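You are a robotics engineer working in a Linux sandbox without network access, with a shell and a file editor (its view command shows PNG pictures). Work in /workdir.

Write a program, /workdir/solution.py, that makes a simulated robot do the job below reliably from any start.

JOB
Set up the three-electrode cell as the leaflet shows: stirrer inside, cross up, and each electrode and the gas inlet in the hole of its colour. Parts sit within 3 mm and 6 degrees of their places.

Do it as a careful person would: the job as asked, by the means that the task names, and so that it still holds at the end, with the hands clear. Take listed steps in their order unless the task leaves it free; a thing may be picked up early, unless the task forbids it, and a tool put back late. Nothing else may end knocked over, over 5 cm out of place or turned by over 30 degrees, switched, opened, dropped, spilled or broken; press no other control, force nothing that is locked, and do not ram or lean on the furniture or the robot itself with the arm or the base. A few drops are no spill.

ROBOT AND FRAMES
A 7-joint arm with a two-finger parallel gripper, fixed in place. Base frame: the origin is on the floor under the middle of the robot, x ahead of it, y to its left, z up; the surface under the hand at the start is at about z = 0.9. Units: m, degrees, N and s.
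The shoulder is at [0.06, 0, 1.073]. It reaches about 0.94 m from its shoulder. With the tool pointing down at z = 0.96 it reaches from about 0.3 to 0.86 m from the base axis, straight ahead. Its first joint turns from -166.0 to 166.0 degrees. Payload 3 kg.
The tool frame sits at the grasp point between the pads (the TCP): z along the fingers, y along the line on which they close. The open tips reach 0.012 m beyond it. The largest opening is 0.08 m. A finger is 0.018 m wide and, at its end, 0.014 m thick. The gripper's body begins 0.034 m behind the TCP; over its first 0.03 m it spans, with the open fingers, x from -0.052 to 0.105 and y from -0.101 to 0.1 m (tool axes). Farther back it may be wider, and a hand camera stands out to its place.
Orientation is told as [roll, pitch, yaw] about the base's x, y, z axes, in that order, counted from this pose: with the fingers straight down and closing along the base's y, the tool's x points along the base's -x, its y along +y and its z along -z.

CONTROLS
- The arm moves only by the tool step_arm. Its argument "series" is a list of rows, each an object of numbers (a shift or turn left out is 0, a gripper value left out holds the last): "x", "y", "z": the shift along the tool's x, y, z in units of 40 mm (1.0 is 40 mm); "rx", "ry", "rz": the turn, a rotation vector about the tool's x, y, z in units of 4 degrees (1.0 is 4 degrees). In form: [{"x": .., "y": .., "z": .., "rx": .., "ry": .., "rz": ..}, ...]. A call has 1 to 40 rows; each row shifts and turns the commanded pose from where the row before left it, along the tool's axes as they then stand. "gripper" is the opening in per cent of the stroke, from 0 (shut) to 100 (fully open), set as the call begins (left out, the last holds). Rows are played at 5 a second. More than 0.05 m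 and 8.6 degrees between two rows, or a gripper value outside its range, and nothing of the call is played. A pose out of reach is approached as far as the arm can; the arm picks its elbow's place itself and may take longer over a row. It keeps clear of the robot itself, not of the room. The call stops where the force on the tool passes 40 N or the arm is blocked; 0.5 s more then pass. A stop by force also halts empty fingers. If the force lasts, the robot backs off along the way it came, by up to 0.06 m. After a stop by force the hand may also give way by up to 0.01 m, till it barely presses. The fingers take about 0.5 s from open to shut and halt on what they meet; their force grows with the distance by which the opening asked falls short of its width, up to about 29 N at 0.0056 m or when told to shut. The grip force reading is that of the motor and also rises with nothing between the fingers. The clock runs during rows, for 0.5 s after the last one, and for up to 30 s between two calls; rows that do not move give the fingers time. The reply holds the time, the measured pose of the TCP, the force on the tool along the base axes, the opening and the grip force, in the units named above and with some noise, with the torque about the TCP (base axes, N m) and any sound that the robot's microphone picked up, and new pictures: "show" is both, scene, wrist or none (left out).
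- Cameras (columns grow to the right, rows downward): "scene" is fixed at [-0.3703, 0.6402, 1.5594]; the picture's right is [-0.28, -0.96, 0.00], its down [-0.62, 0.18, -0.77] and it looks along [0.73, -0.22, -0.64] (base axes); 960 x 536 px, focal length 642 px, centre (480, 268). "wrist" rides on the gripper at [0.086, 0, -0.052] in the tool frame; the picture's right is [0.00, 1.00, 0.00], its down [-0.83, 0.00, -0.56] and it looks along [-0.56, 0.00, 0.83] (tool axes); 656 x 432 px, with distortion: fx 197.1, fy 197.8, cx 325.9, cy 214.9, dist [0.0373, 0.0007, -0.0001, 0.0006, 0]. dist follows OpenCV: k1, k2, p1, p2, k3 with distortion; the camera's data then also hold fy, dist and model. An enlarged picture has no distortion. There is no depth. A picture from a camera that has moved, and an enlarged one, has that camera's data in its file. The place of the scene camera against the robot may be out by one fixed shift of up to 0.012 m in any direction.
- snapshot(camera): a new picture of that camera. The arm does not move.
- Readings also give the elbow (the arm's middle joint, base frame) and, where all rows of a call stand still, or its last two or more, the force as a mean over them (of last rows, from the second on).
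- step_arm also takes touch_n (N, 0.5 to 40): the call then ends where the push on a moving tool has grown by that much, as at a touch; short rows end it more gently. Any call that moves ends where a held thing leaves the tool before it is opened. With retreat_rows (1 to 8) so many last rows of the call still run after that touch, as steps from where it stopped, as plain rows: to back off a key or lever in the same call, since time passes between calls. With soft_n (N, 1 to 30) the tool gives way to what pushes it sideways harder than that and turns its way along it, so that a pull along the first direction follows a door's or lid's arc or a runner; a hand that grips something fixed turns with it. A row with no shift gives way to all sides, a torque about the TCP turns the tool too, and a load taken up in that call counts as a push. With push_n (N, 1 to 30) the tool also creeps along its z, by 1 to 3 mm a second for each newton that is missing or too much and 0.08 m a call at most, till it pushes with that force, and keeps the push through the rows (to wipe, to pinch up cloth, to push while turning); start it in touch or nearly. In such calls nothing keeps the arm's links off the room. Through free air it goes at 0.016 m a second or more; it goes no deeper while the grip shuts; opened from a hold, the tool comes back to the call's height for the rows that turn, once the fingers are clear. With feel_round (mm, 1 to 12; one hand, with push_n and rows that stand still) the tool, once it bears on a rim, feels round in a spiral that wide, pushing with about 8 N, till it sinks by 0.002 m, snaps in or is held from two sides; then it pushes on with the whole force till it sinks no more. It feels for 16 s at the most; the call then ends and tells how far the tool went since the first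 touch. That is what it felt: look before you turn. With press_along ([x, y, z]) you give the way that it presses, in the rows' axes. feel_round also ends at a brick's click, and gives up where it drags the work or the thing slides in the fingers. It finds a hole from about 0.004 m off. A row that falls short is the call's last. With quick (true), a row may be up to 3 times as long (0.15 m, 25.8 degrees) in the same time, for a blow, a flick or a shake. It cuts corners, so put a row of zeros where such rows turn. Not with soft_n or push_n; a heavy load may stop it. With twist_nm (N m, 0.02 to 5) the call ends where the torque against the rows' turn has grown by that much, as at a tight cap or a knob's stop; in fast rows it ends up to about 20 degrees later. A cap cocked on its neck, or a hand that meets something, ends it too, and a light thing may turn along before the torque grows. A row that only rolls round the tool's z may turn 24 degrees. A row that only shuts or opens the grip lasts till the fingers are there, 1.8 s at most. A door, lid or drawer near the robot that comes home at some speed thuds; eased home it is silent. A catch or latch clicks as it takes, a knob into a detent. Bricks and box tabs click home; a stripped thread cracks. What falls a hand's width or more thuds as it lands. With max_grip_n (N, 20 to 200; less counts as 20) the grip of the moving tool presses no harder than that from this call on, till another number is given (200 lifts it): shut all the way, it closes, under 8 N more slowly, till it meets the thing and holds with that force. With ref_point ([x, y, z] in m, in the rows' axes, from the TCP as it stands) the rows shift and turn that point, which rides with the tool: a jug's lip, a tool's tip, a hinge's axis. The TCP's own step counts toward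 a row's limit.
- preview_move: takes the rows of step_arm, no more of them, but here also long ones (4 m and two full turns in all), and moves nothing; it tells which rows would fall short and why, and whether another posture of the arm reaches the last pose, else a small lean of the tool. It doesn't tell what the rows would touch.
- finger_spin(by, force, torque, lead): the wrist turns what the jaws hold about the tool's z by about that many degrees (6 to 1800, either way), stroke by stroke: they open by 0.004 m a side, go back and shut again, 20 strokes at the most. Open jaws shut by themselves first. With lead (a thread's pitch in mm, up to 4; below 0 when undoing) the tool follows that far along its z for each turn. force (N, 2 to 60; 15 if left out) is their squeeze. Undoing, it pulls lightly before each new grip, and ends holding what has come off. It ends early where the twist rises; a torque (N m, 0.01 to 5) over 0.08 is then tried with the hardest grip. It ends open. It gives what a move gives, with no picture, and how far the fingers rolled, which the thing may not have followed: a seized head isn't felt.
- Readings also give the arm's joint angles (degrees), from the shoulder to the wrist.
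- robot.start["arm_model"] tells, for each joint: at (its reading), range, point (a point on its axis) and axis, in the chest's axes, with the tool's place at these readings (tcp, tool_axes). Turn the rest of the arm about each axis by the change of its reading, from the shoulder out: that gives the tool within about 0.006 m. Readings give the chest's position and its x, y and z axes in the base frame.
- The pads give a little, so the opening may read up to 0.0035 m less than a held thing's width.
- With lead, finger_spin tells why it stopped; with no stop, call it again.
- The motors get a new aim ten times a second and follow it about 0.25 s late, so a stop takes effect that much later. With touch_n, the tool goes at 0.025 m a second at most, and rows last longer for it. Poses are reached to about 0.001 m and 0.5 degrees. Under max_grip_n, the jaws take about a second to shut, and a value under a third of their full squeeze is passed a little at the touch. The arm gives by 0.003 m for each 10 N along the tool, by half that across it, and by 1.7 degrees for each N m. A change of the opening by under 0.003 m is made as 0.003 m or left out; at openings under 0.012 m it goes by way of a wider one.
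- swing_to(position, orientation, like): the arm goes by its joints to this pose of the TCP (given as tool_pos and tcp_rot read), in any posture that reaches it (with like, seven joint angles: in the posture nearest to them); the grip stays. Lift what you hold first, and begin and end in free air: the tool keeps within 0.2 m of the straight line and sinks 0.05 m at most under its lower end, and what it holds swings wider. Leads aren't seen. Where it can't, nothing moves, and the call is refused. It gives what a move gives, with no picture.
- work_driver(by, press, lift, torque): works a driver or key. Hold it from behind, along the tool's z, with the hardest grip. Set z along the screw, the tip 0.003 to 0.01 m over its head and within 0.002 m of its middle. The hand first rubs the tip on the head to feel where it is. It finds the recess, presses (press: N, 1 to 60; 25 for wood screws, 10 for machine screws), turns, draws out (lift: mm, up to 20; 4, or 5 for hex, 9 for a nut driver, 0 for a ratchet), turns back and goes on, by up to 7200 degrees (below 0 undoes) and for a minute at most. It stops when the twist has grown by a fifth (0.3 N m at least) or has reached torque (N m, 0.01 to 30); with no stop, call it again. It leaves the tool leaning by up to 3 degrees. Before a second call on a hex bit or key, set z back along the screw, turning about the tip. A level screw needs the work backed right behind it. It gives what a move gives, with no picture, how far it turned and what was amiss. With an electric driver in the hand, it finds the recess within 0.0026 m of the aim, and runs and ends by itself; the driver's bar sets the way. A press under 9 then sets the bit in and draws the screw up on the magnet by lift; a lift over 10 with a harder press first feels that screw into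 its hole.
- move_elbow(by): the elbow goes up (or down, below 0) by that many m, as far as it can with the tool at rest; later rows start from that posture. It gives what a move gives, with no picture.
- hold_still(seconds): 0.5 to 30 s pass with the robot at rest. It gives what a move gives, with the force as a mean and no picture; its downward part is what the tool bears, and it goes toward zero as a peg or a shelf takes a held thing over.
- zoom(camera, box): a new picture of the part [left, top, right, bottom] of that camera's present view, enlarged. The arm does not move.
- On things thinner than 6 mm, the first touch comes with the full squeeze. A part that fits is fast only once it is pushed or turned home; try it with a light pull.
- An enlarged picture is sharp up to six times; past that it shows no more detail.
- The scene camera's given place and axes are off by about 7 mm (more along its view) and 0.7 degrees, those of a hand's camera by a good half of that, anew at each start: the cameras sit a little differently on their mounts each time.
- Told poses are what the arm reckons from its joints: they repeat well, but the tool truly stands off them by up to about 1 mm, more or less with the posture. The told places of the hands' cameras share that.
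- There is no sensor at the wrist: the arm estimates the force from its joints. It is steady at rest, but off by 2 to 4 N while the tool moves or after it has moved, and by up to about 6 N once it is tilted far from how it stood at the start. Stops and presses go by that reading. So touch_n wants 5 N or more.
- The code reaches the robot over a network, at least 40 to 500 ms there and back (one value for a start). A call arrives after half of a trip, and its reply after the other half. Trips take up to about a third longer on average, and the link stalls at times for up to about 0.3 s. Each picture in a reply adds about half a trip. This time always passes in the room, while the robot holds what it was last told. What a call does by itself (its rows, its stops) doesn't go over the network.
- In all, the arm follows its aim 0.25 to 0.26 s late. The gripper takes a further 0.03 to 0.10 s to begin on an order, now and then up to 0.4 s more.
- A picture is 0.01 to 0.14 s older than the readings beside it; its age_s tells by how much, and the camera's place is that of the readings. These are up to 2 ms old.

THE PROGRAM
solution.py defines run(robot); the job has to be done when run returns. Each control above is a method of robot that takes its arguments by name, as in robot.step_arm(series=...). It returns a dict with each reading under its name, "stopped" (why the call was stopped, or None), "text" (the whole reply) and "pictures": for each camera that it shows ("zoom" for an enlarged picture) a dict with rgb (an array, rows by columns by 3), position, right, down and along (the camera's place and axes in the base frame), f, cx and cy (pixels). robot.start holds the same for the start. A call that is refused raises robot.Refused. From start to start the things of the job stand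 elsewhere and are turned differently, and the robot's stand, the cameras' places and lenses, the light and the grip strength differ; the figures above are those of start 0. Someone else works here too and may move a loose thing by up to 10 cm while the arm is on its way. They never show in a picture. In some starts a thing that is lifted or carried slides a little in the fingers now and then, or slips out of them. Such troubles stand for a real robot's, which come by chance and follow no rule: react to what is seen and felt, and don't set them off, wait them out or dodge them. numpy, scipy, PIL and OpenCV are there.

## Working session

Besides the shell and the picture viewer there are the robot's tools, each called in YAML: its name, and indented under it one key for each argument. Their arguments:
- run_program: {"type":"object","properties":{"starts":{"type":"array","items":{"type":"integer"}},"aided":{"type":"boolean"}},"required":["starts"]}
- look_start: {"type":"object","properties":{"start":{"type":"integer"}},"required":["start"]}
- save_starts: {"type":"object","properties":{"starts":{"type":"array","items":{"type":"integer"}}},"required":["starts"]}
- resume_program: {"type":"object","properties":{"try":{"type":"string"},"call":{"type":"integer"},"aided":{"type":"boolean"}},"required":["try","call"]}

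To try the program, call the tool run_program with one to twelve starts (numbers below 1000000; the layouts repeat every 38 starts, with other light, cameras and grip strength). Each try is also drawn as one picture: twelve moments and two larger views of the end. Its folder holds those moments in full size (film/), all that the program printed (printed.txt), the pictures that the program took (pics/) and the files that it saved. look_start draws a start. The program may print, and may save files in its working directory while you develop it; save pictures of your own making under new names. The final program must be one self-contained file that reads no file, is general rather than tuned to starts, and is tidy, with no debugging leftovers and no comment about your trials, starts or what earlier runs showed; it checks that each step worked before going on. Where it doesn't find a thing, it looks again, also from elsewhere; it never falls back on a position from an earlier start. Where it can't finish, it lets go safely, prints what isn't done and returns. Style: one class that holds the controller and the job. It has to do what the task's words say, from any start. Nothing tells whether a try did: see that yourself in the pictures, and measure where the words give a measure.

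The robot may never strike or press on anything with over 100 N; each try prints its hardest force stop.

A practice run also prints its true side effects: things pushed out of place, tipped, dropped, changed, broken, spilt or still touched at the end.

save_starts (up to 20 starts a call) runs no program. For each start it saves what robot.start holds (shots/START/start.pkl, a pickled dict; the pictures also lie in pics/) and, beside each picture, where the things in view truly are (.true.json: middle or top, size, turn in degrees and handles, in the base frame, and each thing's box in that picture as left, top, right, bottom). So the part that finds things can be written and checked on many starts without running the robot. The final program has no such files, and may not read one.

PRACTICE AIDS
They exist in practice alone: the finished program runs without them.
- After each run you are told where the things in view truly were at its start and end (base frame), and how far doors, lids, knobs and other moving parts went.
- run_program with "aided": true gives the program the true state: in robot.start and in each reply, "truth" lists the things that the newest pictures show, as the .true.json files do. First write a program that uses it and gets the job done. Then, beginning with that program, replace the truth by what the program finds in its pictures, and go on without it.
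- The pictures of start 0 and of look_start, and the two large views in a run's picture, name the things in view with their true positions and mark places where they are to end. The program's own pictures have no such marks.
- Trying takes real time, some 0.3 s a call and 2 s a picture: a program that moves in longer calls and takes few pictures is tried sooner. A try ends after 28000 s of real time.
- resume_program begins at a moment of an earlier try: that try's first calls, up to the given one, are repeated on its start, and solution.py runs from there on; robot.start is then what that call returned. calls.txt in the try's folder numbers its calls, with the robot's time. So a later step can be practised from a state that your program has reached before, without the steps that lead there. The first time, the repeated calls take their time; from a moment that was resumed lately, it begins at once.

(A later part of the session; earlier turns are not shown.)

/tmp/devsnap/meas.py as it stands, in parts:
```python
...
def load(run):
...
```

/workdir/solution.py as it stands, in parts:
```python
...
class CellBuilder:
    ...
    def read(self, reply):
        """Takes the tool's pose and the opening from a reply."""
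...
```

```bash
cd /workdir && cat dev/mk.sh && dev/mk.sh final && wc -l solution.py && awk 'length>120' solution.py | wc -l && cp solution.py dev/old/final_d.py && python3 -c "import ast;ast.parse(open('solution.py').read())" && grep -n -i "debug\|truth\|open(\|imwrite\|trial\|pickle" solution.py; cat dev/chk.py; cat dev/cross.py
```

```text
#!/bin/bash
cd /workdir/dev; cat a_head.py b_init.py d_move.py c_see.py e_job.py > core.py
if [ "$1" = final ]; then cp core.py ../solution.py; else cat core.py z_debug.py $1 > ../solution.py; fi
python3 -m pyflakes core.py 2>/dev/null; python3 -c "import ast;ast.parse(open('/workdir/solution.py').read())"; wc -l core.py
1473 core.py
1473 solution.py
0
import sys,numpy as np
# rows: start; stand x y yaw; glass x y; stirrer x y yaw; lid x y yaw; blue, green, yellow, red x y   (mm)
for l in sys.stdin.read().strip().split('\n'):
    v=[float(x) for x in l.split()]; s=v[0]; yaw=v[3]; R=np.exp(1j*np.radians(yaw)); o=complex(v[1],v[2])-7j*R
    e=lambda x,y,off:abs(complex(x,y)-o-off*R)
    E=[e(v[4],v[5],0),e(v[6],v[7],0),e(v[9],v[10],14.5j)]+[e(v[12+2*k],v[13+2*k],h) for k,h in enumerate((-12+12j,-12-12j,12+12j,12-12j))]
    print(int(s),np.round(E,1),'max',round(max(E),1),'stirrer yaw',(v[8]-yaw+45)%90-45,'lid yaw',(v[11]-yaw+180)%360-180)
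import sys,glob,json,cv2,numpy as np
ims=[]
def aim(f,j,z):
    h,w=cv2.imread(f[:-4]+'png').shape[:2]
    r=np.array(j['along'])+np.array(j['right'])*(w/2-j['cx'])/j['f']+np.array(j['down'])*(h/2-j['cy'])/j['f']; r/=np.linalg.norm(r); p=np.array(j['position'])
    return (p+r*(z-p[2])/r[2])[:2],np.degrees(np.arccos(-r[2]))
for d in sorted(glob.glob(f'/workdir/runs/{sys.argv[1]}_*')):
    J=[(f,json.load(open(f))) for f in sorted(glob.glob(d+'/pics/*_zoom.json'))]
    o=np.mean([aim(f,j,1.014)[0] for f,j in J[-4:]],0)
    c=[f for f,j in J if j['position'][2]<1.2 and np.linalg.norm(aim(f,j,0.945)[0]-o)<0.025 and aim(f,j,0.945)[1]<20]
    pair=[]
    for f in (c[-1] if c else None,J[-1][0]):
        im=cv2.imread(f[:-4]+'png') if f else np.zeros((432,656,3),np.uint8); h,w=im.shape[:2]
        pair.append(cv2.resize(im[:,(w-h)//2:(w+h)//2],(200,200),interpolation=cv2.INTER_AREA))
    im=np.hstack(pair); cv2.putText(im,d.split('start')[-1],(4,22),0,0.8,(0,0,255),2); ims.append(im)
while len(ims)%3: ims.append(ims[0]*0)
cv2.imwrite('/tmp/m.png',np.vstack([np.hstack(ims[i:i+3]) for i in range(0,len(ims),3)]))
```

run_program:
  starts: [419,427,433,404,406,410,500,511,522,533,544,555]

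```text
start 419: the program ran to its end; ended at 532 s after 322 calls; force stops 0; side effects: none; picture: runs/064_start419/film.png
truly, at the start (base frame, m): cell stand middle [0.423, 0.515, 0.957], turned -38.0 degrees; glass cell middle [0.357, 0.637, 0.93], turned -57.0 degrees; stirrer disc middle [0.45, 0.825, 0.907], turned 22.0 degrees; cell lid middle [0.27, 0.582, 0.909], turned -116.0 degrees; reference electrode middle [0.497, 0.421, 0.953], turned -33.0 degrees; working electrode middle [0.531, 0.399, 0.953], turned -33.0 degrees; gas inlet middle [0.564, 0.377, 0.954], turned -33.0 degrees; counter electrode middle [0.598, 0.356, 0.953], turned -33.0 degrees; electrode holder middle [0.547, 0.388, 0.93], turned -33.0 degrees
truly, at the end (base frame, m): cell stand middle [0.423, 0.515, 0.957], turned -38.0 degrees; glass cell middle [0.419, 0.51, 0.96], turned 55.0 degrees; stirrer disc middle [0.418, 0.511, 0.94], turned 142.0 degrees; cell lid middle [0.427, 0.522, 0.992], turned -38.0 degrees; reference electrode middle [0.417, 0.527, 0.995], turned 107.0 degrees; working electrode middle [0.402, 0.508, 0.995], turned -75.0 degrees; gas inlet middle [0.435, 0.512, 0.996], turned 39.0 degrees; counter electrode middle [0.42, 0.494, 0.995], turned -26.0 degrees; electrode holder middle [0.547, 0.388, 0.93], turned -33.0 degrees; electrode cell leaflet middle [0.645, 0.633, 1.033], turned -36.0 degrees
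Trouble: the fingers met something before they were round the lid.
The cell is set up.

start 427: the program ran to its end; ended at 435 s after 282 calls; force stops 0; side effects: none; picture: runs/064_start427/film.png
truly, at the start (base frame, m): cell stand middle [0.372, 0.598, 0.957], turned 43.0 degrees; glass cell middle [0.231, 0.56, 0.93], turned -45.0 degrees; stirrer disc middle [0.209, 0.864, 0.913], turned -100.0 degrees; cell lid middle [0.082, 0.678, 0.909], turned 117.0 degrees; reference electrode middle [0.451, 0.483, 0.953], turned -42.0 degrees; working electrode middle [0.481, 0.457, 0.953], turned -42.0 degrees; gas inlet middle [0.51, 0.43, 0.954], turned -42.0 degrees; counter electrode middle [0.54, 0.403, 0.953], turned -42.0 degrees
truly, at the end (base frame, m): cell stand middle [0.372, 0.598, 0.957], turned 43.0 degrees; glass cell middle [0.377, 0.594, 0.96], turned -136.0 degrees; stirrer disc middle [0.378, 0.594, 0.94], turned -136.0 degrees; cell lid middle [0.367, 0.604, 0.992], turned 45.0 degrees; reference electrode middle [0.36, 0.594, 0.995], turned -98.0 degrees; working electrode middle [0.378, 0.577, 0.995], turned -12.0 degrees; gas inlet middle [0.378, 0.611, 0.996], turned -43.0 degrees; counter electrode middle [0.394, 0.594, 0.995], turned 46.0 degrees; electrode holder middle [0.495, 0.443, 0.93], turned -42.0 degrees; electrode cell leaflet middle [0.589, 0.695, 1.033], turned -33.0 degrees
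The cell is set up.

start 433: the program ran to its end; ended at 358 s after 245 calls; force stops 0; side effects: none; picture: runs/064_start433/film.png
truly, at the start (base frame, m): cell stand middle [0.368, 0.429, 0.957], turned -141.0 degrees; glass cell middle [0.247, 0.502, 0.93], turned -36.0 degrees; stirrer disc middle [0.177, 0.419, 0.907], turned -102.0 degrees; cell lid middle [0.161, 0.622, 0.915], turned -65.0 degrees; reference electrode middle [0.433, 0.311, 0.953], turned -56.0 degrees; working electrode middle [0.455, 0.278, 0.953], turned -56.0 degrees; gas inlet middle [0.478, 0.245, 0.954], turned -56.0 degrees; counter electrode middle [0.5, 0.212, 0.953], turned -56.0 degrees; electrode holder middle [0.466, 0.262, 0.93], turned -56.0 degrees
truly, at the end (base frame, m): cell stand middle [0.368, 0.429, 0.957], turned -141.0 degrees; glass cell middle [0.363, 0.435, 0.96], turned -18.0 degrees; stirrer disc middle [0.363, 0.435, 0.94], turned -141.0 degrees; cell lid middle [0.373, 0.424, 0.992], turned -141.0 degrees; reference electrode middle [0.381, 0.434, 0.995], turned -87.0 degrees; working electrode middle [0.365, 0.452, 0.995], turned -21.0 degrees; gas inlet middle [0.362, 0.418, 0.996], turned -42.0 degrees; counter electrode middle [0.347, 0.437, 0.995], turned 48.0 degrees; electrode cell leaflet middle [0.536, 0.607, 1.033], turned -45.0 degrees; electrode holder middle [0.466, 0.262, 0.93], turned -56.0 degrees
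The cell is set up.

start 404: the program ran to its end; ended at 533 s after 300 calls; force stops 0; side effects: none; picture: runs/064_start404/film.png
truly, at the start (base frame, m): cell stand middle [0.267, 0.483, 0.957], turned -44.0 degrees; glass cell middle [0.086, 0.497, 0.93], turned 58.0 degrees; stirrer disc middle [0.207, 0.832, 0.913], turned -172.0 degrees; cell lid middle [0.195, 0.602, 0.909], turned -147.0 degrees; reference electrode middle [0.347, 0.381, 0.953], turned -49.0 degrees; working electrode middle [0.373, 0.35, 0.953], turned -49.0 degrees; gas inlet middle [0.399, 0.32, 0.954], turned -49.0 degrees; counter electrode middle [0.425, 0.29, 0.953], turned -49.0 degrees
truly, at the end (base frame, m): cell stand middle [0.267, 0.483, 0.957], turned -44.0 degrees; glass cell middle [0.263, 0.478, 0.96], turned 148.0 degrees; stirrer disc middle [0.264, 0.479, 0.94], turned 136.0 degrees; cell lid middle [0.273, 0.489, 0.992], turned -43.0 degrees; reference electrode middle [0.262, 0.495, 0.995], turned 7.0 degrees; working electrode middle [0.246, 0.478, 0.995], turned -108.0 degrees; gas inlet middle [0.28, 0.479, 0.996], turned -63.0 degrees; counter electrode middle [0.263, 0.461, 0.995], turned -48.0 degrees; electrode cell leaflet middle [0.466, 0.678, 1.033], turned -45.0 degrees; electrode holder middle [0.386, 0.335, 0.93], turned -49.0 degrees
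Trouble: the fingers did not close on the stirrer as they should.
The cell is set up.

start 406: the program ran to its end; ended at 387 s after 242 calls; force stops 0; side effects: none; picture: runs/064_start406/film.png
truly, at the start (base frame, m): cell stand middle [0.251, 0.563, 0.957], turned 3.0 degrees; glass cell middle [0.028, 0.412, 0.93], turned 43.0 degrees; stirrer disc middle [0.011, 0.665, 0.913], turned 124.0 degrees; cell lid middle [0.301, 0.43, 0.909], turned -94.0 degrees; reference electrode middle [0.444, 0.527, 0.953], turned 27.0 degrees; working electrode middle [0.479, 0.545, 0.953], turned 27.0 degrees; gas inlet middle [0.515, 0.563, 0.954], turned 27.0 degrees; counter electrode middle [0.55, 0.581, 0.953], turned 27.0 degrees; lid rest middle [0.022, 0.602, 0.903], turned 9.0 degrees
truly, at the end (base frame, m): cell stand middle [0.251, 0.563, 0.957], turned 3.0 degrees; glass cell middle [0.252, 0.556, 0.96], turned -179.0 degrees; stirrer disc middle [0.251, 0.556, 0.94], turned 93.0 degrees; cell lid middle [0.251, 0.57, 0.992], turned 4.0 degrees; reference electrode middle [0.24, 0.567, 0.995], turned -19.0 degrees; working electrode middle [0.241, 0.542, 0.995], turned 17.0 degrees; gas inlet middle [0.263, 0.569, 0.996], turned 55.0 degrees; counter electrode middle [0.265, 0.544, 0.995], turned 66.0 degrees; electrode cell leaflet middle [0.325, 0.779, 1.033], turned 8.0 degrees; electrode holder middle [0.498, 0.554, 0.93], turned 27.0 degrees; lid rest middle [0.022, 0.602, 0.903], turned 9.0 degrees
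The cell is set up.

start 410: the program ran to its end; ended at 484 s after 280 calls; force stops 0; side effects: none; picture: runs/064_start410/film.png
truly, at the start (base frame, m): cell stand middle [0.561, 0.515, 0.957], turned -59.0 degrees; glass cell middle [0.405, 0.644, 0.93], turned 44.0 degrees; stirrer disc middle [0.409, 0.745, 0.91], turned -45.0 degrees; cell lid middle [0.317, 0.583, 0.909], turned 44.0 degrees; reference electrode middle [0.664, 0.428, 0.953], turned -37.0 degrees; working electrode middle [0.696, 0.404, 0.953], turned -37.0 degrees; gas inlet middle [0.728, 0.38, 0.954], turned -37.0 degrees; counter electrode middle [0.76, 0.356, 0.953], turned -37.0 degrees
truly, at the end (base frame, m): cell stand middle [0.562, 0.514, 0.957], turned -60.0 degrees; glass cell middle [0.556, 0.511, 0.96], turned 157.0 degrees; stirrer disc middle [0.557, 0.51, 0.94], turned 33.0 degrees; cell lid middle [0.569, 0.519, 0.992], turned -60.0 degrees; reference electrode middle [0.56, 0.528, 0.995], turned -12.0 degrees; working electrode middle [0.539, 0.516, 0.995], turned -93.0 degrees; gas inlet middle [0.572, 0.507, 0.996], turned 38.0 degrees; counter electrode middle [0.551, 0.495, 0.995], turned -62.0 degrees; electrode holder middle [0.712, 0.392, 0.93], turned -37.0 degrees
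The cell is set up.

start 500: the program ran to its end; ended at 412 s after 254 calls; force stops 0; side effects: none; picture: runs/064_start500/film.png
truly, at the start (base frame, m): cell stand middle [0.292, 0.529, 0.957], turned 172.0 degrees; glass cell middle [0.133, 0.733, 0.93], turned -14.0 degrees; cell lid middle [0.147, 0.44, 0.909], turned 92.0 degrees; reference electrode middle [0.45, 0.483, 0.953], turned 16.0 degrees; working electrode middle [0.488, 0.494, 0.953], turned 16.0 degrees; gas inlet middle [0.527, 0.505, 0.954], turned 16.0 degrees; counter electrode middle [0.565, 0.517, 0.953], turned 16.0 degrees; electrode holder middle [0.507, 0.5, 0.93], turned 16.0 degrees; electrode cell leaflet middle [0.399, 0.754, 1.033], turned 2.0 degrees; lid rest middle [0.03, 0.613, 0.903], turned 0.0 degrees
truly, at the end (base frame, m): cell stand middle [0.292, 0.529, 0.957], turned 172.0 degrees; glass cell middle [0.292, 0.536, 0.96], turned 179.0 degrees; stirrer disc middle [0.293, 0.536, 0.94], turned 83.0 degrees; cell lid middle [0.29, 0.522, 0.992], turned 173.0 degrees; reference electrode middle [0.302, 0.523, 0.995], turned 140.0 degrees; working electrode middle [0.305, 0.547, 0.995], turned -6.0 degrees; gas inlet middle [0.279, 0.526, 0.996], turned 54.0 degrees; counter electrode middle [0.281, 0.55, 0.995], turned 44.0 degrees; electrode cell leaflet middle [0.399, 0.754, 1.033], turned 2.0 degrees; electrode holder middle [0.507, 0.499, 0.93], turned 17.0 degrees
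The cell is set up.

start 511: the program ran to its end; ended at 442 s after 266 calls; force stops 0; side effects: none; picture: runs/064_start511/film.png
truly, at the start (base frame, m): cell stand middle [0.397, 0.519, 0.957], turned 23.0 degrees; glass cell middle [0.296, 0.686, 0.93], turned -42.0 degrees; stirrer disc middle [0.139, 0.569, 0.907], turned -48.0 degrees; cell lid middle [0.229, 0.61, 0.909], turned -25.0 degrees; reference electrode middle [0.445, 0.377, 0.953], turned -45.0 degrees; working electrode middle [0.474, 0.348, 0.953], turned -45.0 degrees; gas inlet middle [0.502, 0.32, 0.954], turned -45.0 degrees; counter electrode middle [0.53, 0.292, 0.953], turned -45.0 degrees; electrode holder middle [0.488, 0.334, 0.93], turned -45.0 degrees; lid rest middle [0.243, 0.766, 0.903], turned -45.0 degrees
truly, at the end (base frame, m): cell stand middle [0.397, 0.519, 0.957], turned 23.0 degrees; glass cell middle [0.4, 0.512, 0.96], turned 27.0 degrees; stirrer disc middle [0.401, 0.511, 0.94], turned -156.0 degrees; cell lid middle [0.394, 0.526, 0.992], turned 24.0 degrees; reference electrode middle [0.385, 0.519, 0.995], turned -122.0 degrees; working electrode middle [0.394, 0.497, 0.995], turned -28.0 degrees; gas inlet middle [0.407, 0.529, 0.996], turned -57.0 degrees; counter electrode middle [0.416, 0.506, 0.995], turned 34.0 degrees; electrode holder middle [0.488, 0.334, 0.93], turned -45.0 degrees; electrode cell leaflet middle [0.586, 0.655, 1.033], turned -39.0 degrees
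The cell is set up.

start 522: the program ran to its end; ended at 402 s after 242 calls; force stops 0; side effects: none; picture: runs/064_start522/film.png
truly, at the start (base frame, m): cell stand middle [0.406, 0.444, 0.957], turned -115.0 degrees; glass cell middle [0.134, 0.544, 0.93], turned 96.0 degrees; stirrer disc middle [0.269, 0.53, 0.907], turned -155.0 degrees; cell lid middle [0.315, 0.604, 0.909], turned -117.0 degrees; reference electrode middle [0.539, 0.378, 0.953], turned -41.0 degrees; working electrode middle [0.569, 0.351, 0.953], turned -41.0 degrees; gas inlet middle [0.599, 0.325, 0.954], turned -41.0 degrees; counter electrode middle [0.63, 0.299, 0.953], turned -41.0 degrees; electrode holder middle [0.584, 0.338, 0.93], turned -41.0 degrees; electrode cell leaflet middle [0.561, 0.615, 1.033], turned -40.0 degrees
truly, at the end (base frame, m): cell stand middle [0.406, 0.444, 0.957], turned -115.0 degrees; glass cell middle [0.399, 0.447, 0.96], turned 132.0 degrees; stirrer disc middle [0.4, 0.447, 0.94], turned 156.0 degrees; cell lid middle [0.413, 0.44, 0.992], turned -114.0 degrees; reference electrode middle [0.415, 0.452, 0.995], turned -67.0 degrees; working electrode middle [0.393, 0.462, 0.995], turned 30.0 degrees; gas inlet middle [0.405, 0.43, 0.996], turned 5.0 degrees; counter electrode middle [0.383, 0.44, 0.995], turned 80.0 degrees; electrode cell leaflet middle [0.561, 0.615, 1.033], turned -40.0 degrees; electrode holder middle [0.584, 0.338, 0.93], turned -41.0 degrees
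The cell is set up.

start 533: the program ran to its end; ended at 747 s after 343 calls; force stops 0; side effects: none; picture: runs/064_start533/film.png
truly, at the start (base frame, m): cell stand middle [0.423, 0.515, 0.957], turned -38.0 degrees; glass cell middle [0.357, 0.637, 0.93], turned -57.0 degrees; stirrer disc middle [0.45, 0.825, 0.907], turned 22.0 degrees; cell lid middle [0.27, 0.582, 0.909], turned -116.0 degrees; reference electrode middle [0.497, 0.421, 0.953], turned -33.0 degrees; working electrode middle [0.531, 0.399, 0.953], turned -33.0 degrees; gas inlet middle [0.564, 0.377, 0.954], turned -33.0 degrees; counter electrode middle [0.598, 0.356, 0.953], turned -33.0 degrees; electrode holder middle [0.547, 0.388, 0.93], turned -33.0 degrees
truly, at the end (base frame, m): cell stand middle [0.447, 0.561, 0.957], turned -35.0 degrees; glass cell middle [0.442, 0.555, 0.96], turned 143.0 degrees; stirrer disc middle [0.443, 0.555, 0.94], turned 54.0 degrees; cell lid middle [0.45, 0.568, 0.992], turned -36.0 degrees; reference electrode middle [0.439, 0.573, 0.995], turned 7.0 degrees; working electrode middle [0.425, 0.553, 0.995], turned -74.0 degrees; gas inlet middle [0.459, 0.558, 0.996], turned 40.0 degrees; counter electrode middle [0.444, 0.539, 0.995], turned -23.0 degrees; electrode holder middle [0.547, 0.388, 0.93], turned -33.0 degrees; electrode cell leaflet middle [0.645, 0.632, 1.033], turned -36.0 degrees
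Trouble: the views of the stand do not agree.
The cell is set up.

start 544: the program ran to its end; ended at 429 s after 275 calls; force stops 0; side effects: none; picture: runs/064_start544/film.png
truly, at the start (base frame, m): cell stand middle [0.426, 0.556, 0.957], turned 108.0 degrees; glass cell middle [0.507, 0.424, 0.93], turned -53.0 degrees; stirrer disc middle [0.244, 0.657, 0.907], turned 173.0 degrees; cell lid middle [0.386, 0.853, 0.915], turned 94.0 degrees; reference electrode middle [0.641, 0.475, 0.953], turned -55.0 degrees; working electrode middle [0.665, 0.442, 0.953], turned -55.0 degrees; gas inlet middle [0.688, 0.41, 0.954], turned -55.0 degrees; counter electrode middle [0.711, 0.377, 0.953], turned -55.0 degrees
truly, at the end (base frame, m): cell stand middle [0.426, 0.556, 0.957], turned 108.0 degrees; glass cell middle [0.433, 0.559, 0.96], turned -55.0 degrees; stirrer disc middle [0.433, 0.558, 0.94], turned -162.0 degrees; cell lid middle [0.419, 0.554, 0.992], turned 109.0 degrees; reference electrode middle [0.426, 0.544, 0.995], turned -36.0 degrees; working electrode middle [0.448, 0.552, 0.995], turned 49.0 degrees; gas inlet middle [0.418, 0.567, 0.996], turned -76.0 degrees; counter electrode middle [0.441, 0.575, 0.995], turned -71.0 degrees
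The cell is set up.

start 555: the program ran to its end; ended at 386 s after 242 calls; force stops 0; side effects: none; picture: runs/064_start555/film.png
truly, at the start (base frame, m): cell stand middle [0.423, 0.46, 0.957], turned 100.0 degrees; glass cell middle [0.366, 0.603, 0.93], turned -48.0 degrees; stirrer disc middle [0.157, 0.625, 0.907], turned -144.0 degrees; cell lid middle [0.24, 0.531, 0.909], turned -83.0 degrees; reference electrode middle [0.558, 0.381, 0.953], turned -80.0 degrees; working electrode middle [0.565, 0.341, 0.953], turned -80.0 degrees; gas inlet middle [0.572, 0.302, 0.954], turned -80.0 degrees; counter electrode middle [0.579, 0.263, 0.953], turned -80.0 degrees; lid rest middle [0.243, 0.695, 0.903], turned -45.0 degrees
truly, at the end (base frame, m): cell stand middle [0.423, 0.46, 0.957], turned 100.0 degrees; glass cell middle [0.43, 0.461, 0.96], turned -71.0 degrees; stirrer disc middle [0.43, 0.462, 0.94], turned -80.0 degrees; cell lid middle [0.416, 0.459, 0.992], turned 99.0 degrees; reference electrode middle [0.42, 0.447, 0.995], turned -51.0 degrees; working electrode middle [0.444, 0.451, 0.995], turned 24.0 degrees; gas inlet middle [0.416, 0.471, 0.996], turned -80.0 degrees; counter electrode middle [0.44, 0.475, 0.995], turned -106.0 degrees; electrode cell leaflet middle [0.637, 0.605, 1.033], turned -44.0 degrees; electrode holder middle [0.568, 0.322, 0.93], turned -80.0 degrees
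The cell is set up.
```

```bash
cd /workdir && python3 dev/chk.py <<'E'
419 423 515 -38 419 510 418 511 142 427 522 -38 417 527 402 508 435 512 420 494
427 372 598 43 377 594 378 594 -136 367 604 45 360 594 378 577 378 611 394 594
433 368 429 -141 363 435 363 435 -141 373 424 -141 381 434 365 452 362 418 347 437
404 267 483 -44 263 478 264 479 136 273 489 -43 262 495 246 478 280 479 263 461
406 251 563 3 252 556 251 556 93 251 570 4 240 567 241 542 263 569 265 544
410 562 514 -60 556 511 557 510 33 569 519 -60 560 528 539 516 572 507 551 495
500 292 529 172 292 536 293 536 83 290 522 173 302 523 305 547 279 526 281 550
511 397 519 23 400 512 401 511 -156 394 526 24 385 519 394 497 407 529 416 506
522 406 444 -115 399 447 400 447 156 413 440 -114 415 452 393 462 405 430 383 440
533 447 561 -35 442 555 443 555 54 450 568 -36 439 573 425 553 459 558 444 539
544 426 556 108 433 559 433 558 -162 419 554 109 426 544 448 552 418 567 441 575
555 423 460 100 430 461 430 462 -80 416 459 99 420 447 444 451 416 471 440 475
E
python3 dev/cross.py 064
```

```text
419 [0.6 1.7 1.3 0.8 0.6 0.7 1.6] max 1.7 stirrer yaw 0.0 lid yaw 0.0
427 [1.1 1.7 0.5 0.6 2.1 1.3 1.7] max 2.1 stirrer yaw 1.0 lid yaw 2.0
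433 [0.8 0.8 0.9 1.4 0.8 0.5 0.8] max 1.4 stirrer yaw 0.0 lid yaw 0.0
404 [0.9 2.1 1.  0.2 0.9 1.2 0.6] max 2.1 stirrer yaw 0.0 lid yaw 1.0
406 [0.6 0.4 0.6 1.3 1.7 0.5 1.2] max 1.7 stirrer yaw 0.0 lid yaw 1.0
410 [0.5 1.2 1.3 1.2 1.2 1.  1. ] max 1.3 stirrer yaw 3.0 lid yaw 0.0
500 [1.  0.1 1.  1.3 1.8 0.5 1.8] max 1.8 stirrer yaw 1.0 lid yaw 1.0
511 [0.6 2.  0.1 1.  0.6 1.2 0.6] max 2.0 stirrer yaw 1.0 lid yaw 1.0
522 [0.7 0.3 0.9 1.  1.2 1.1 1.4] max 1.4 stirrer yaw 1.0 lid yaw 1.0
533 [1.  0.3 1.6 1.5 1.4 0.7 2. ] max 2.0 stirrer yaw -1.0 lid yaw -1.0
544 [0.9 0.4 0.3 1.4 1.6 1.2 1.8] max 1.8 stirrer yaw 0.0 lid yaw 1.0
555 [0.2 0.8 0.5 0.4 0.5 0.1 0.4] max 0.8 stirrer yaw 0.0 lid yaw -1.0
```

View /tmp/m.png

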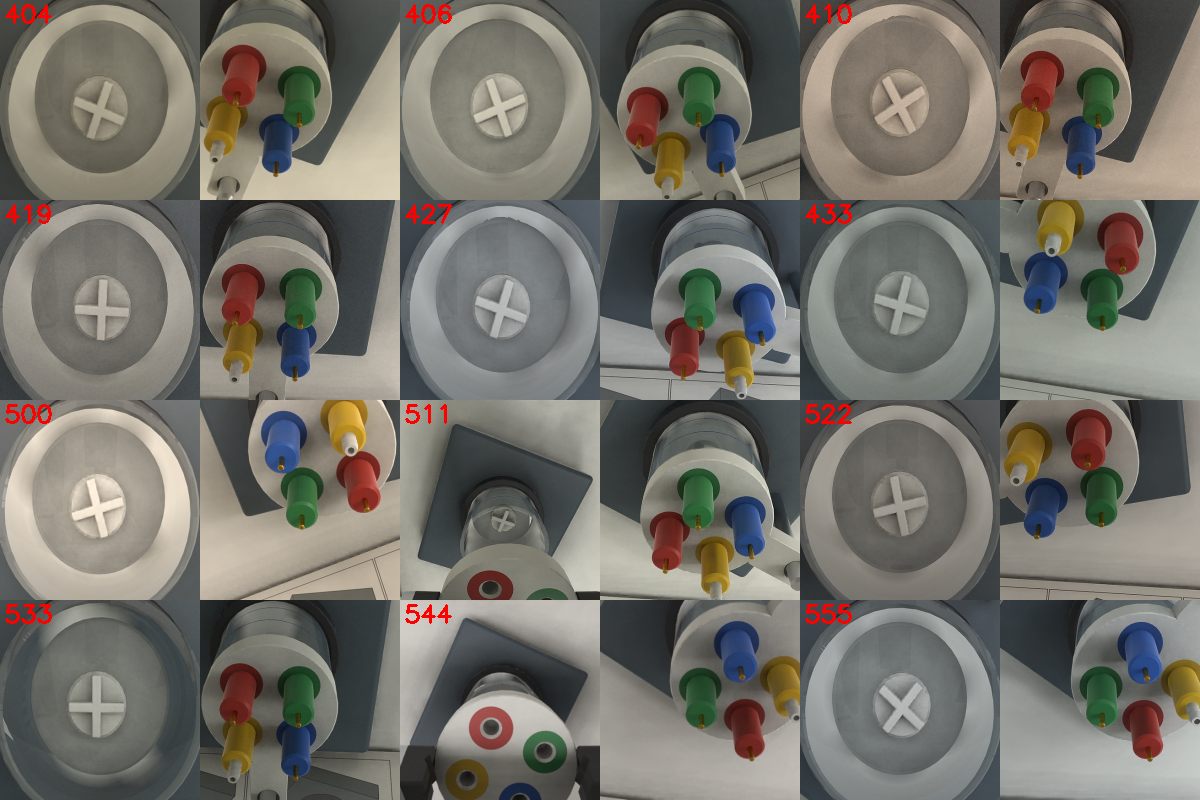

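```bash
cd /workdir && python3 - <<'E'
import glob,json,cv2,numpy as np
d='/workdir/runs/064_start544'
fs=sorted(glob.glob(d+'/pics/*_zoom.json'))
ims=[]
for f in fs:
    j=json.load(open(f)); im=cv2.imread(f[:-4]+'png'); h,w=im.shape[:2]
    r=np.array(j['along'])+np.array(j['right'])*(w/2-j['cx'])/j['f']+np.array(j['down'])*(h/2-j['cy'])/j['f']; r/=np.linalg.norm(r); p=np.array(j['position'])
    a=(p+r*(0.945-p[2])/r[2])[:2]
    if np.linalg.norm(a-[.433,.559])<0.03 and p[2]<1.25:
        t=cv2.resize(im[:,(w-h)//2:(w+h)//2] if w>h else im,(240,240),interpolation=cv2.INTER_AREA); cv2.putText(t,f.split('/')[-1][:3],(4,22),0,0.8,(0,0,255),2); ims.append(t)
ims=ims[:15]
while len(ims)%5: ims.append(ims[0]*0)
cv2.imwrite('/tmp/m.png',np.vstack([np.hstack(ims[i:i+5]) for i in range(0,len(ims),5)]))
E
for s in 419 404 533; do echo == $s; cat runs/064_start$s/printed.txt; done; head -5 runs/064_start419/calls.txt
```

```text
== 419
Trouble: the fingers met something before they were round the lid.
The cell is set up.
== 404
Trouble: the fingers did not close on the stirrer as they should.
The cell is set up.
== 533
Trouble: the views of the stand do not agree.
The cell is set up.
1 1.0 s step_arm
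2 3.2 s step_arm
3 3.3 s zoom
4 7.6 s step_arm
5 7.7 s zoom
```

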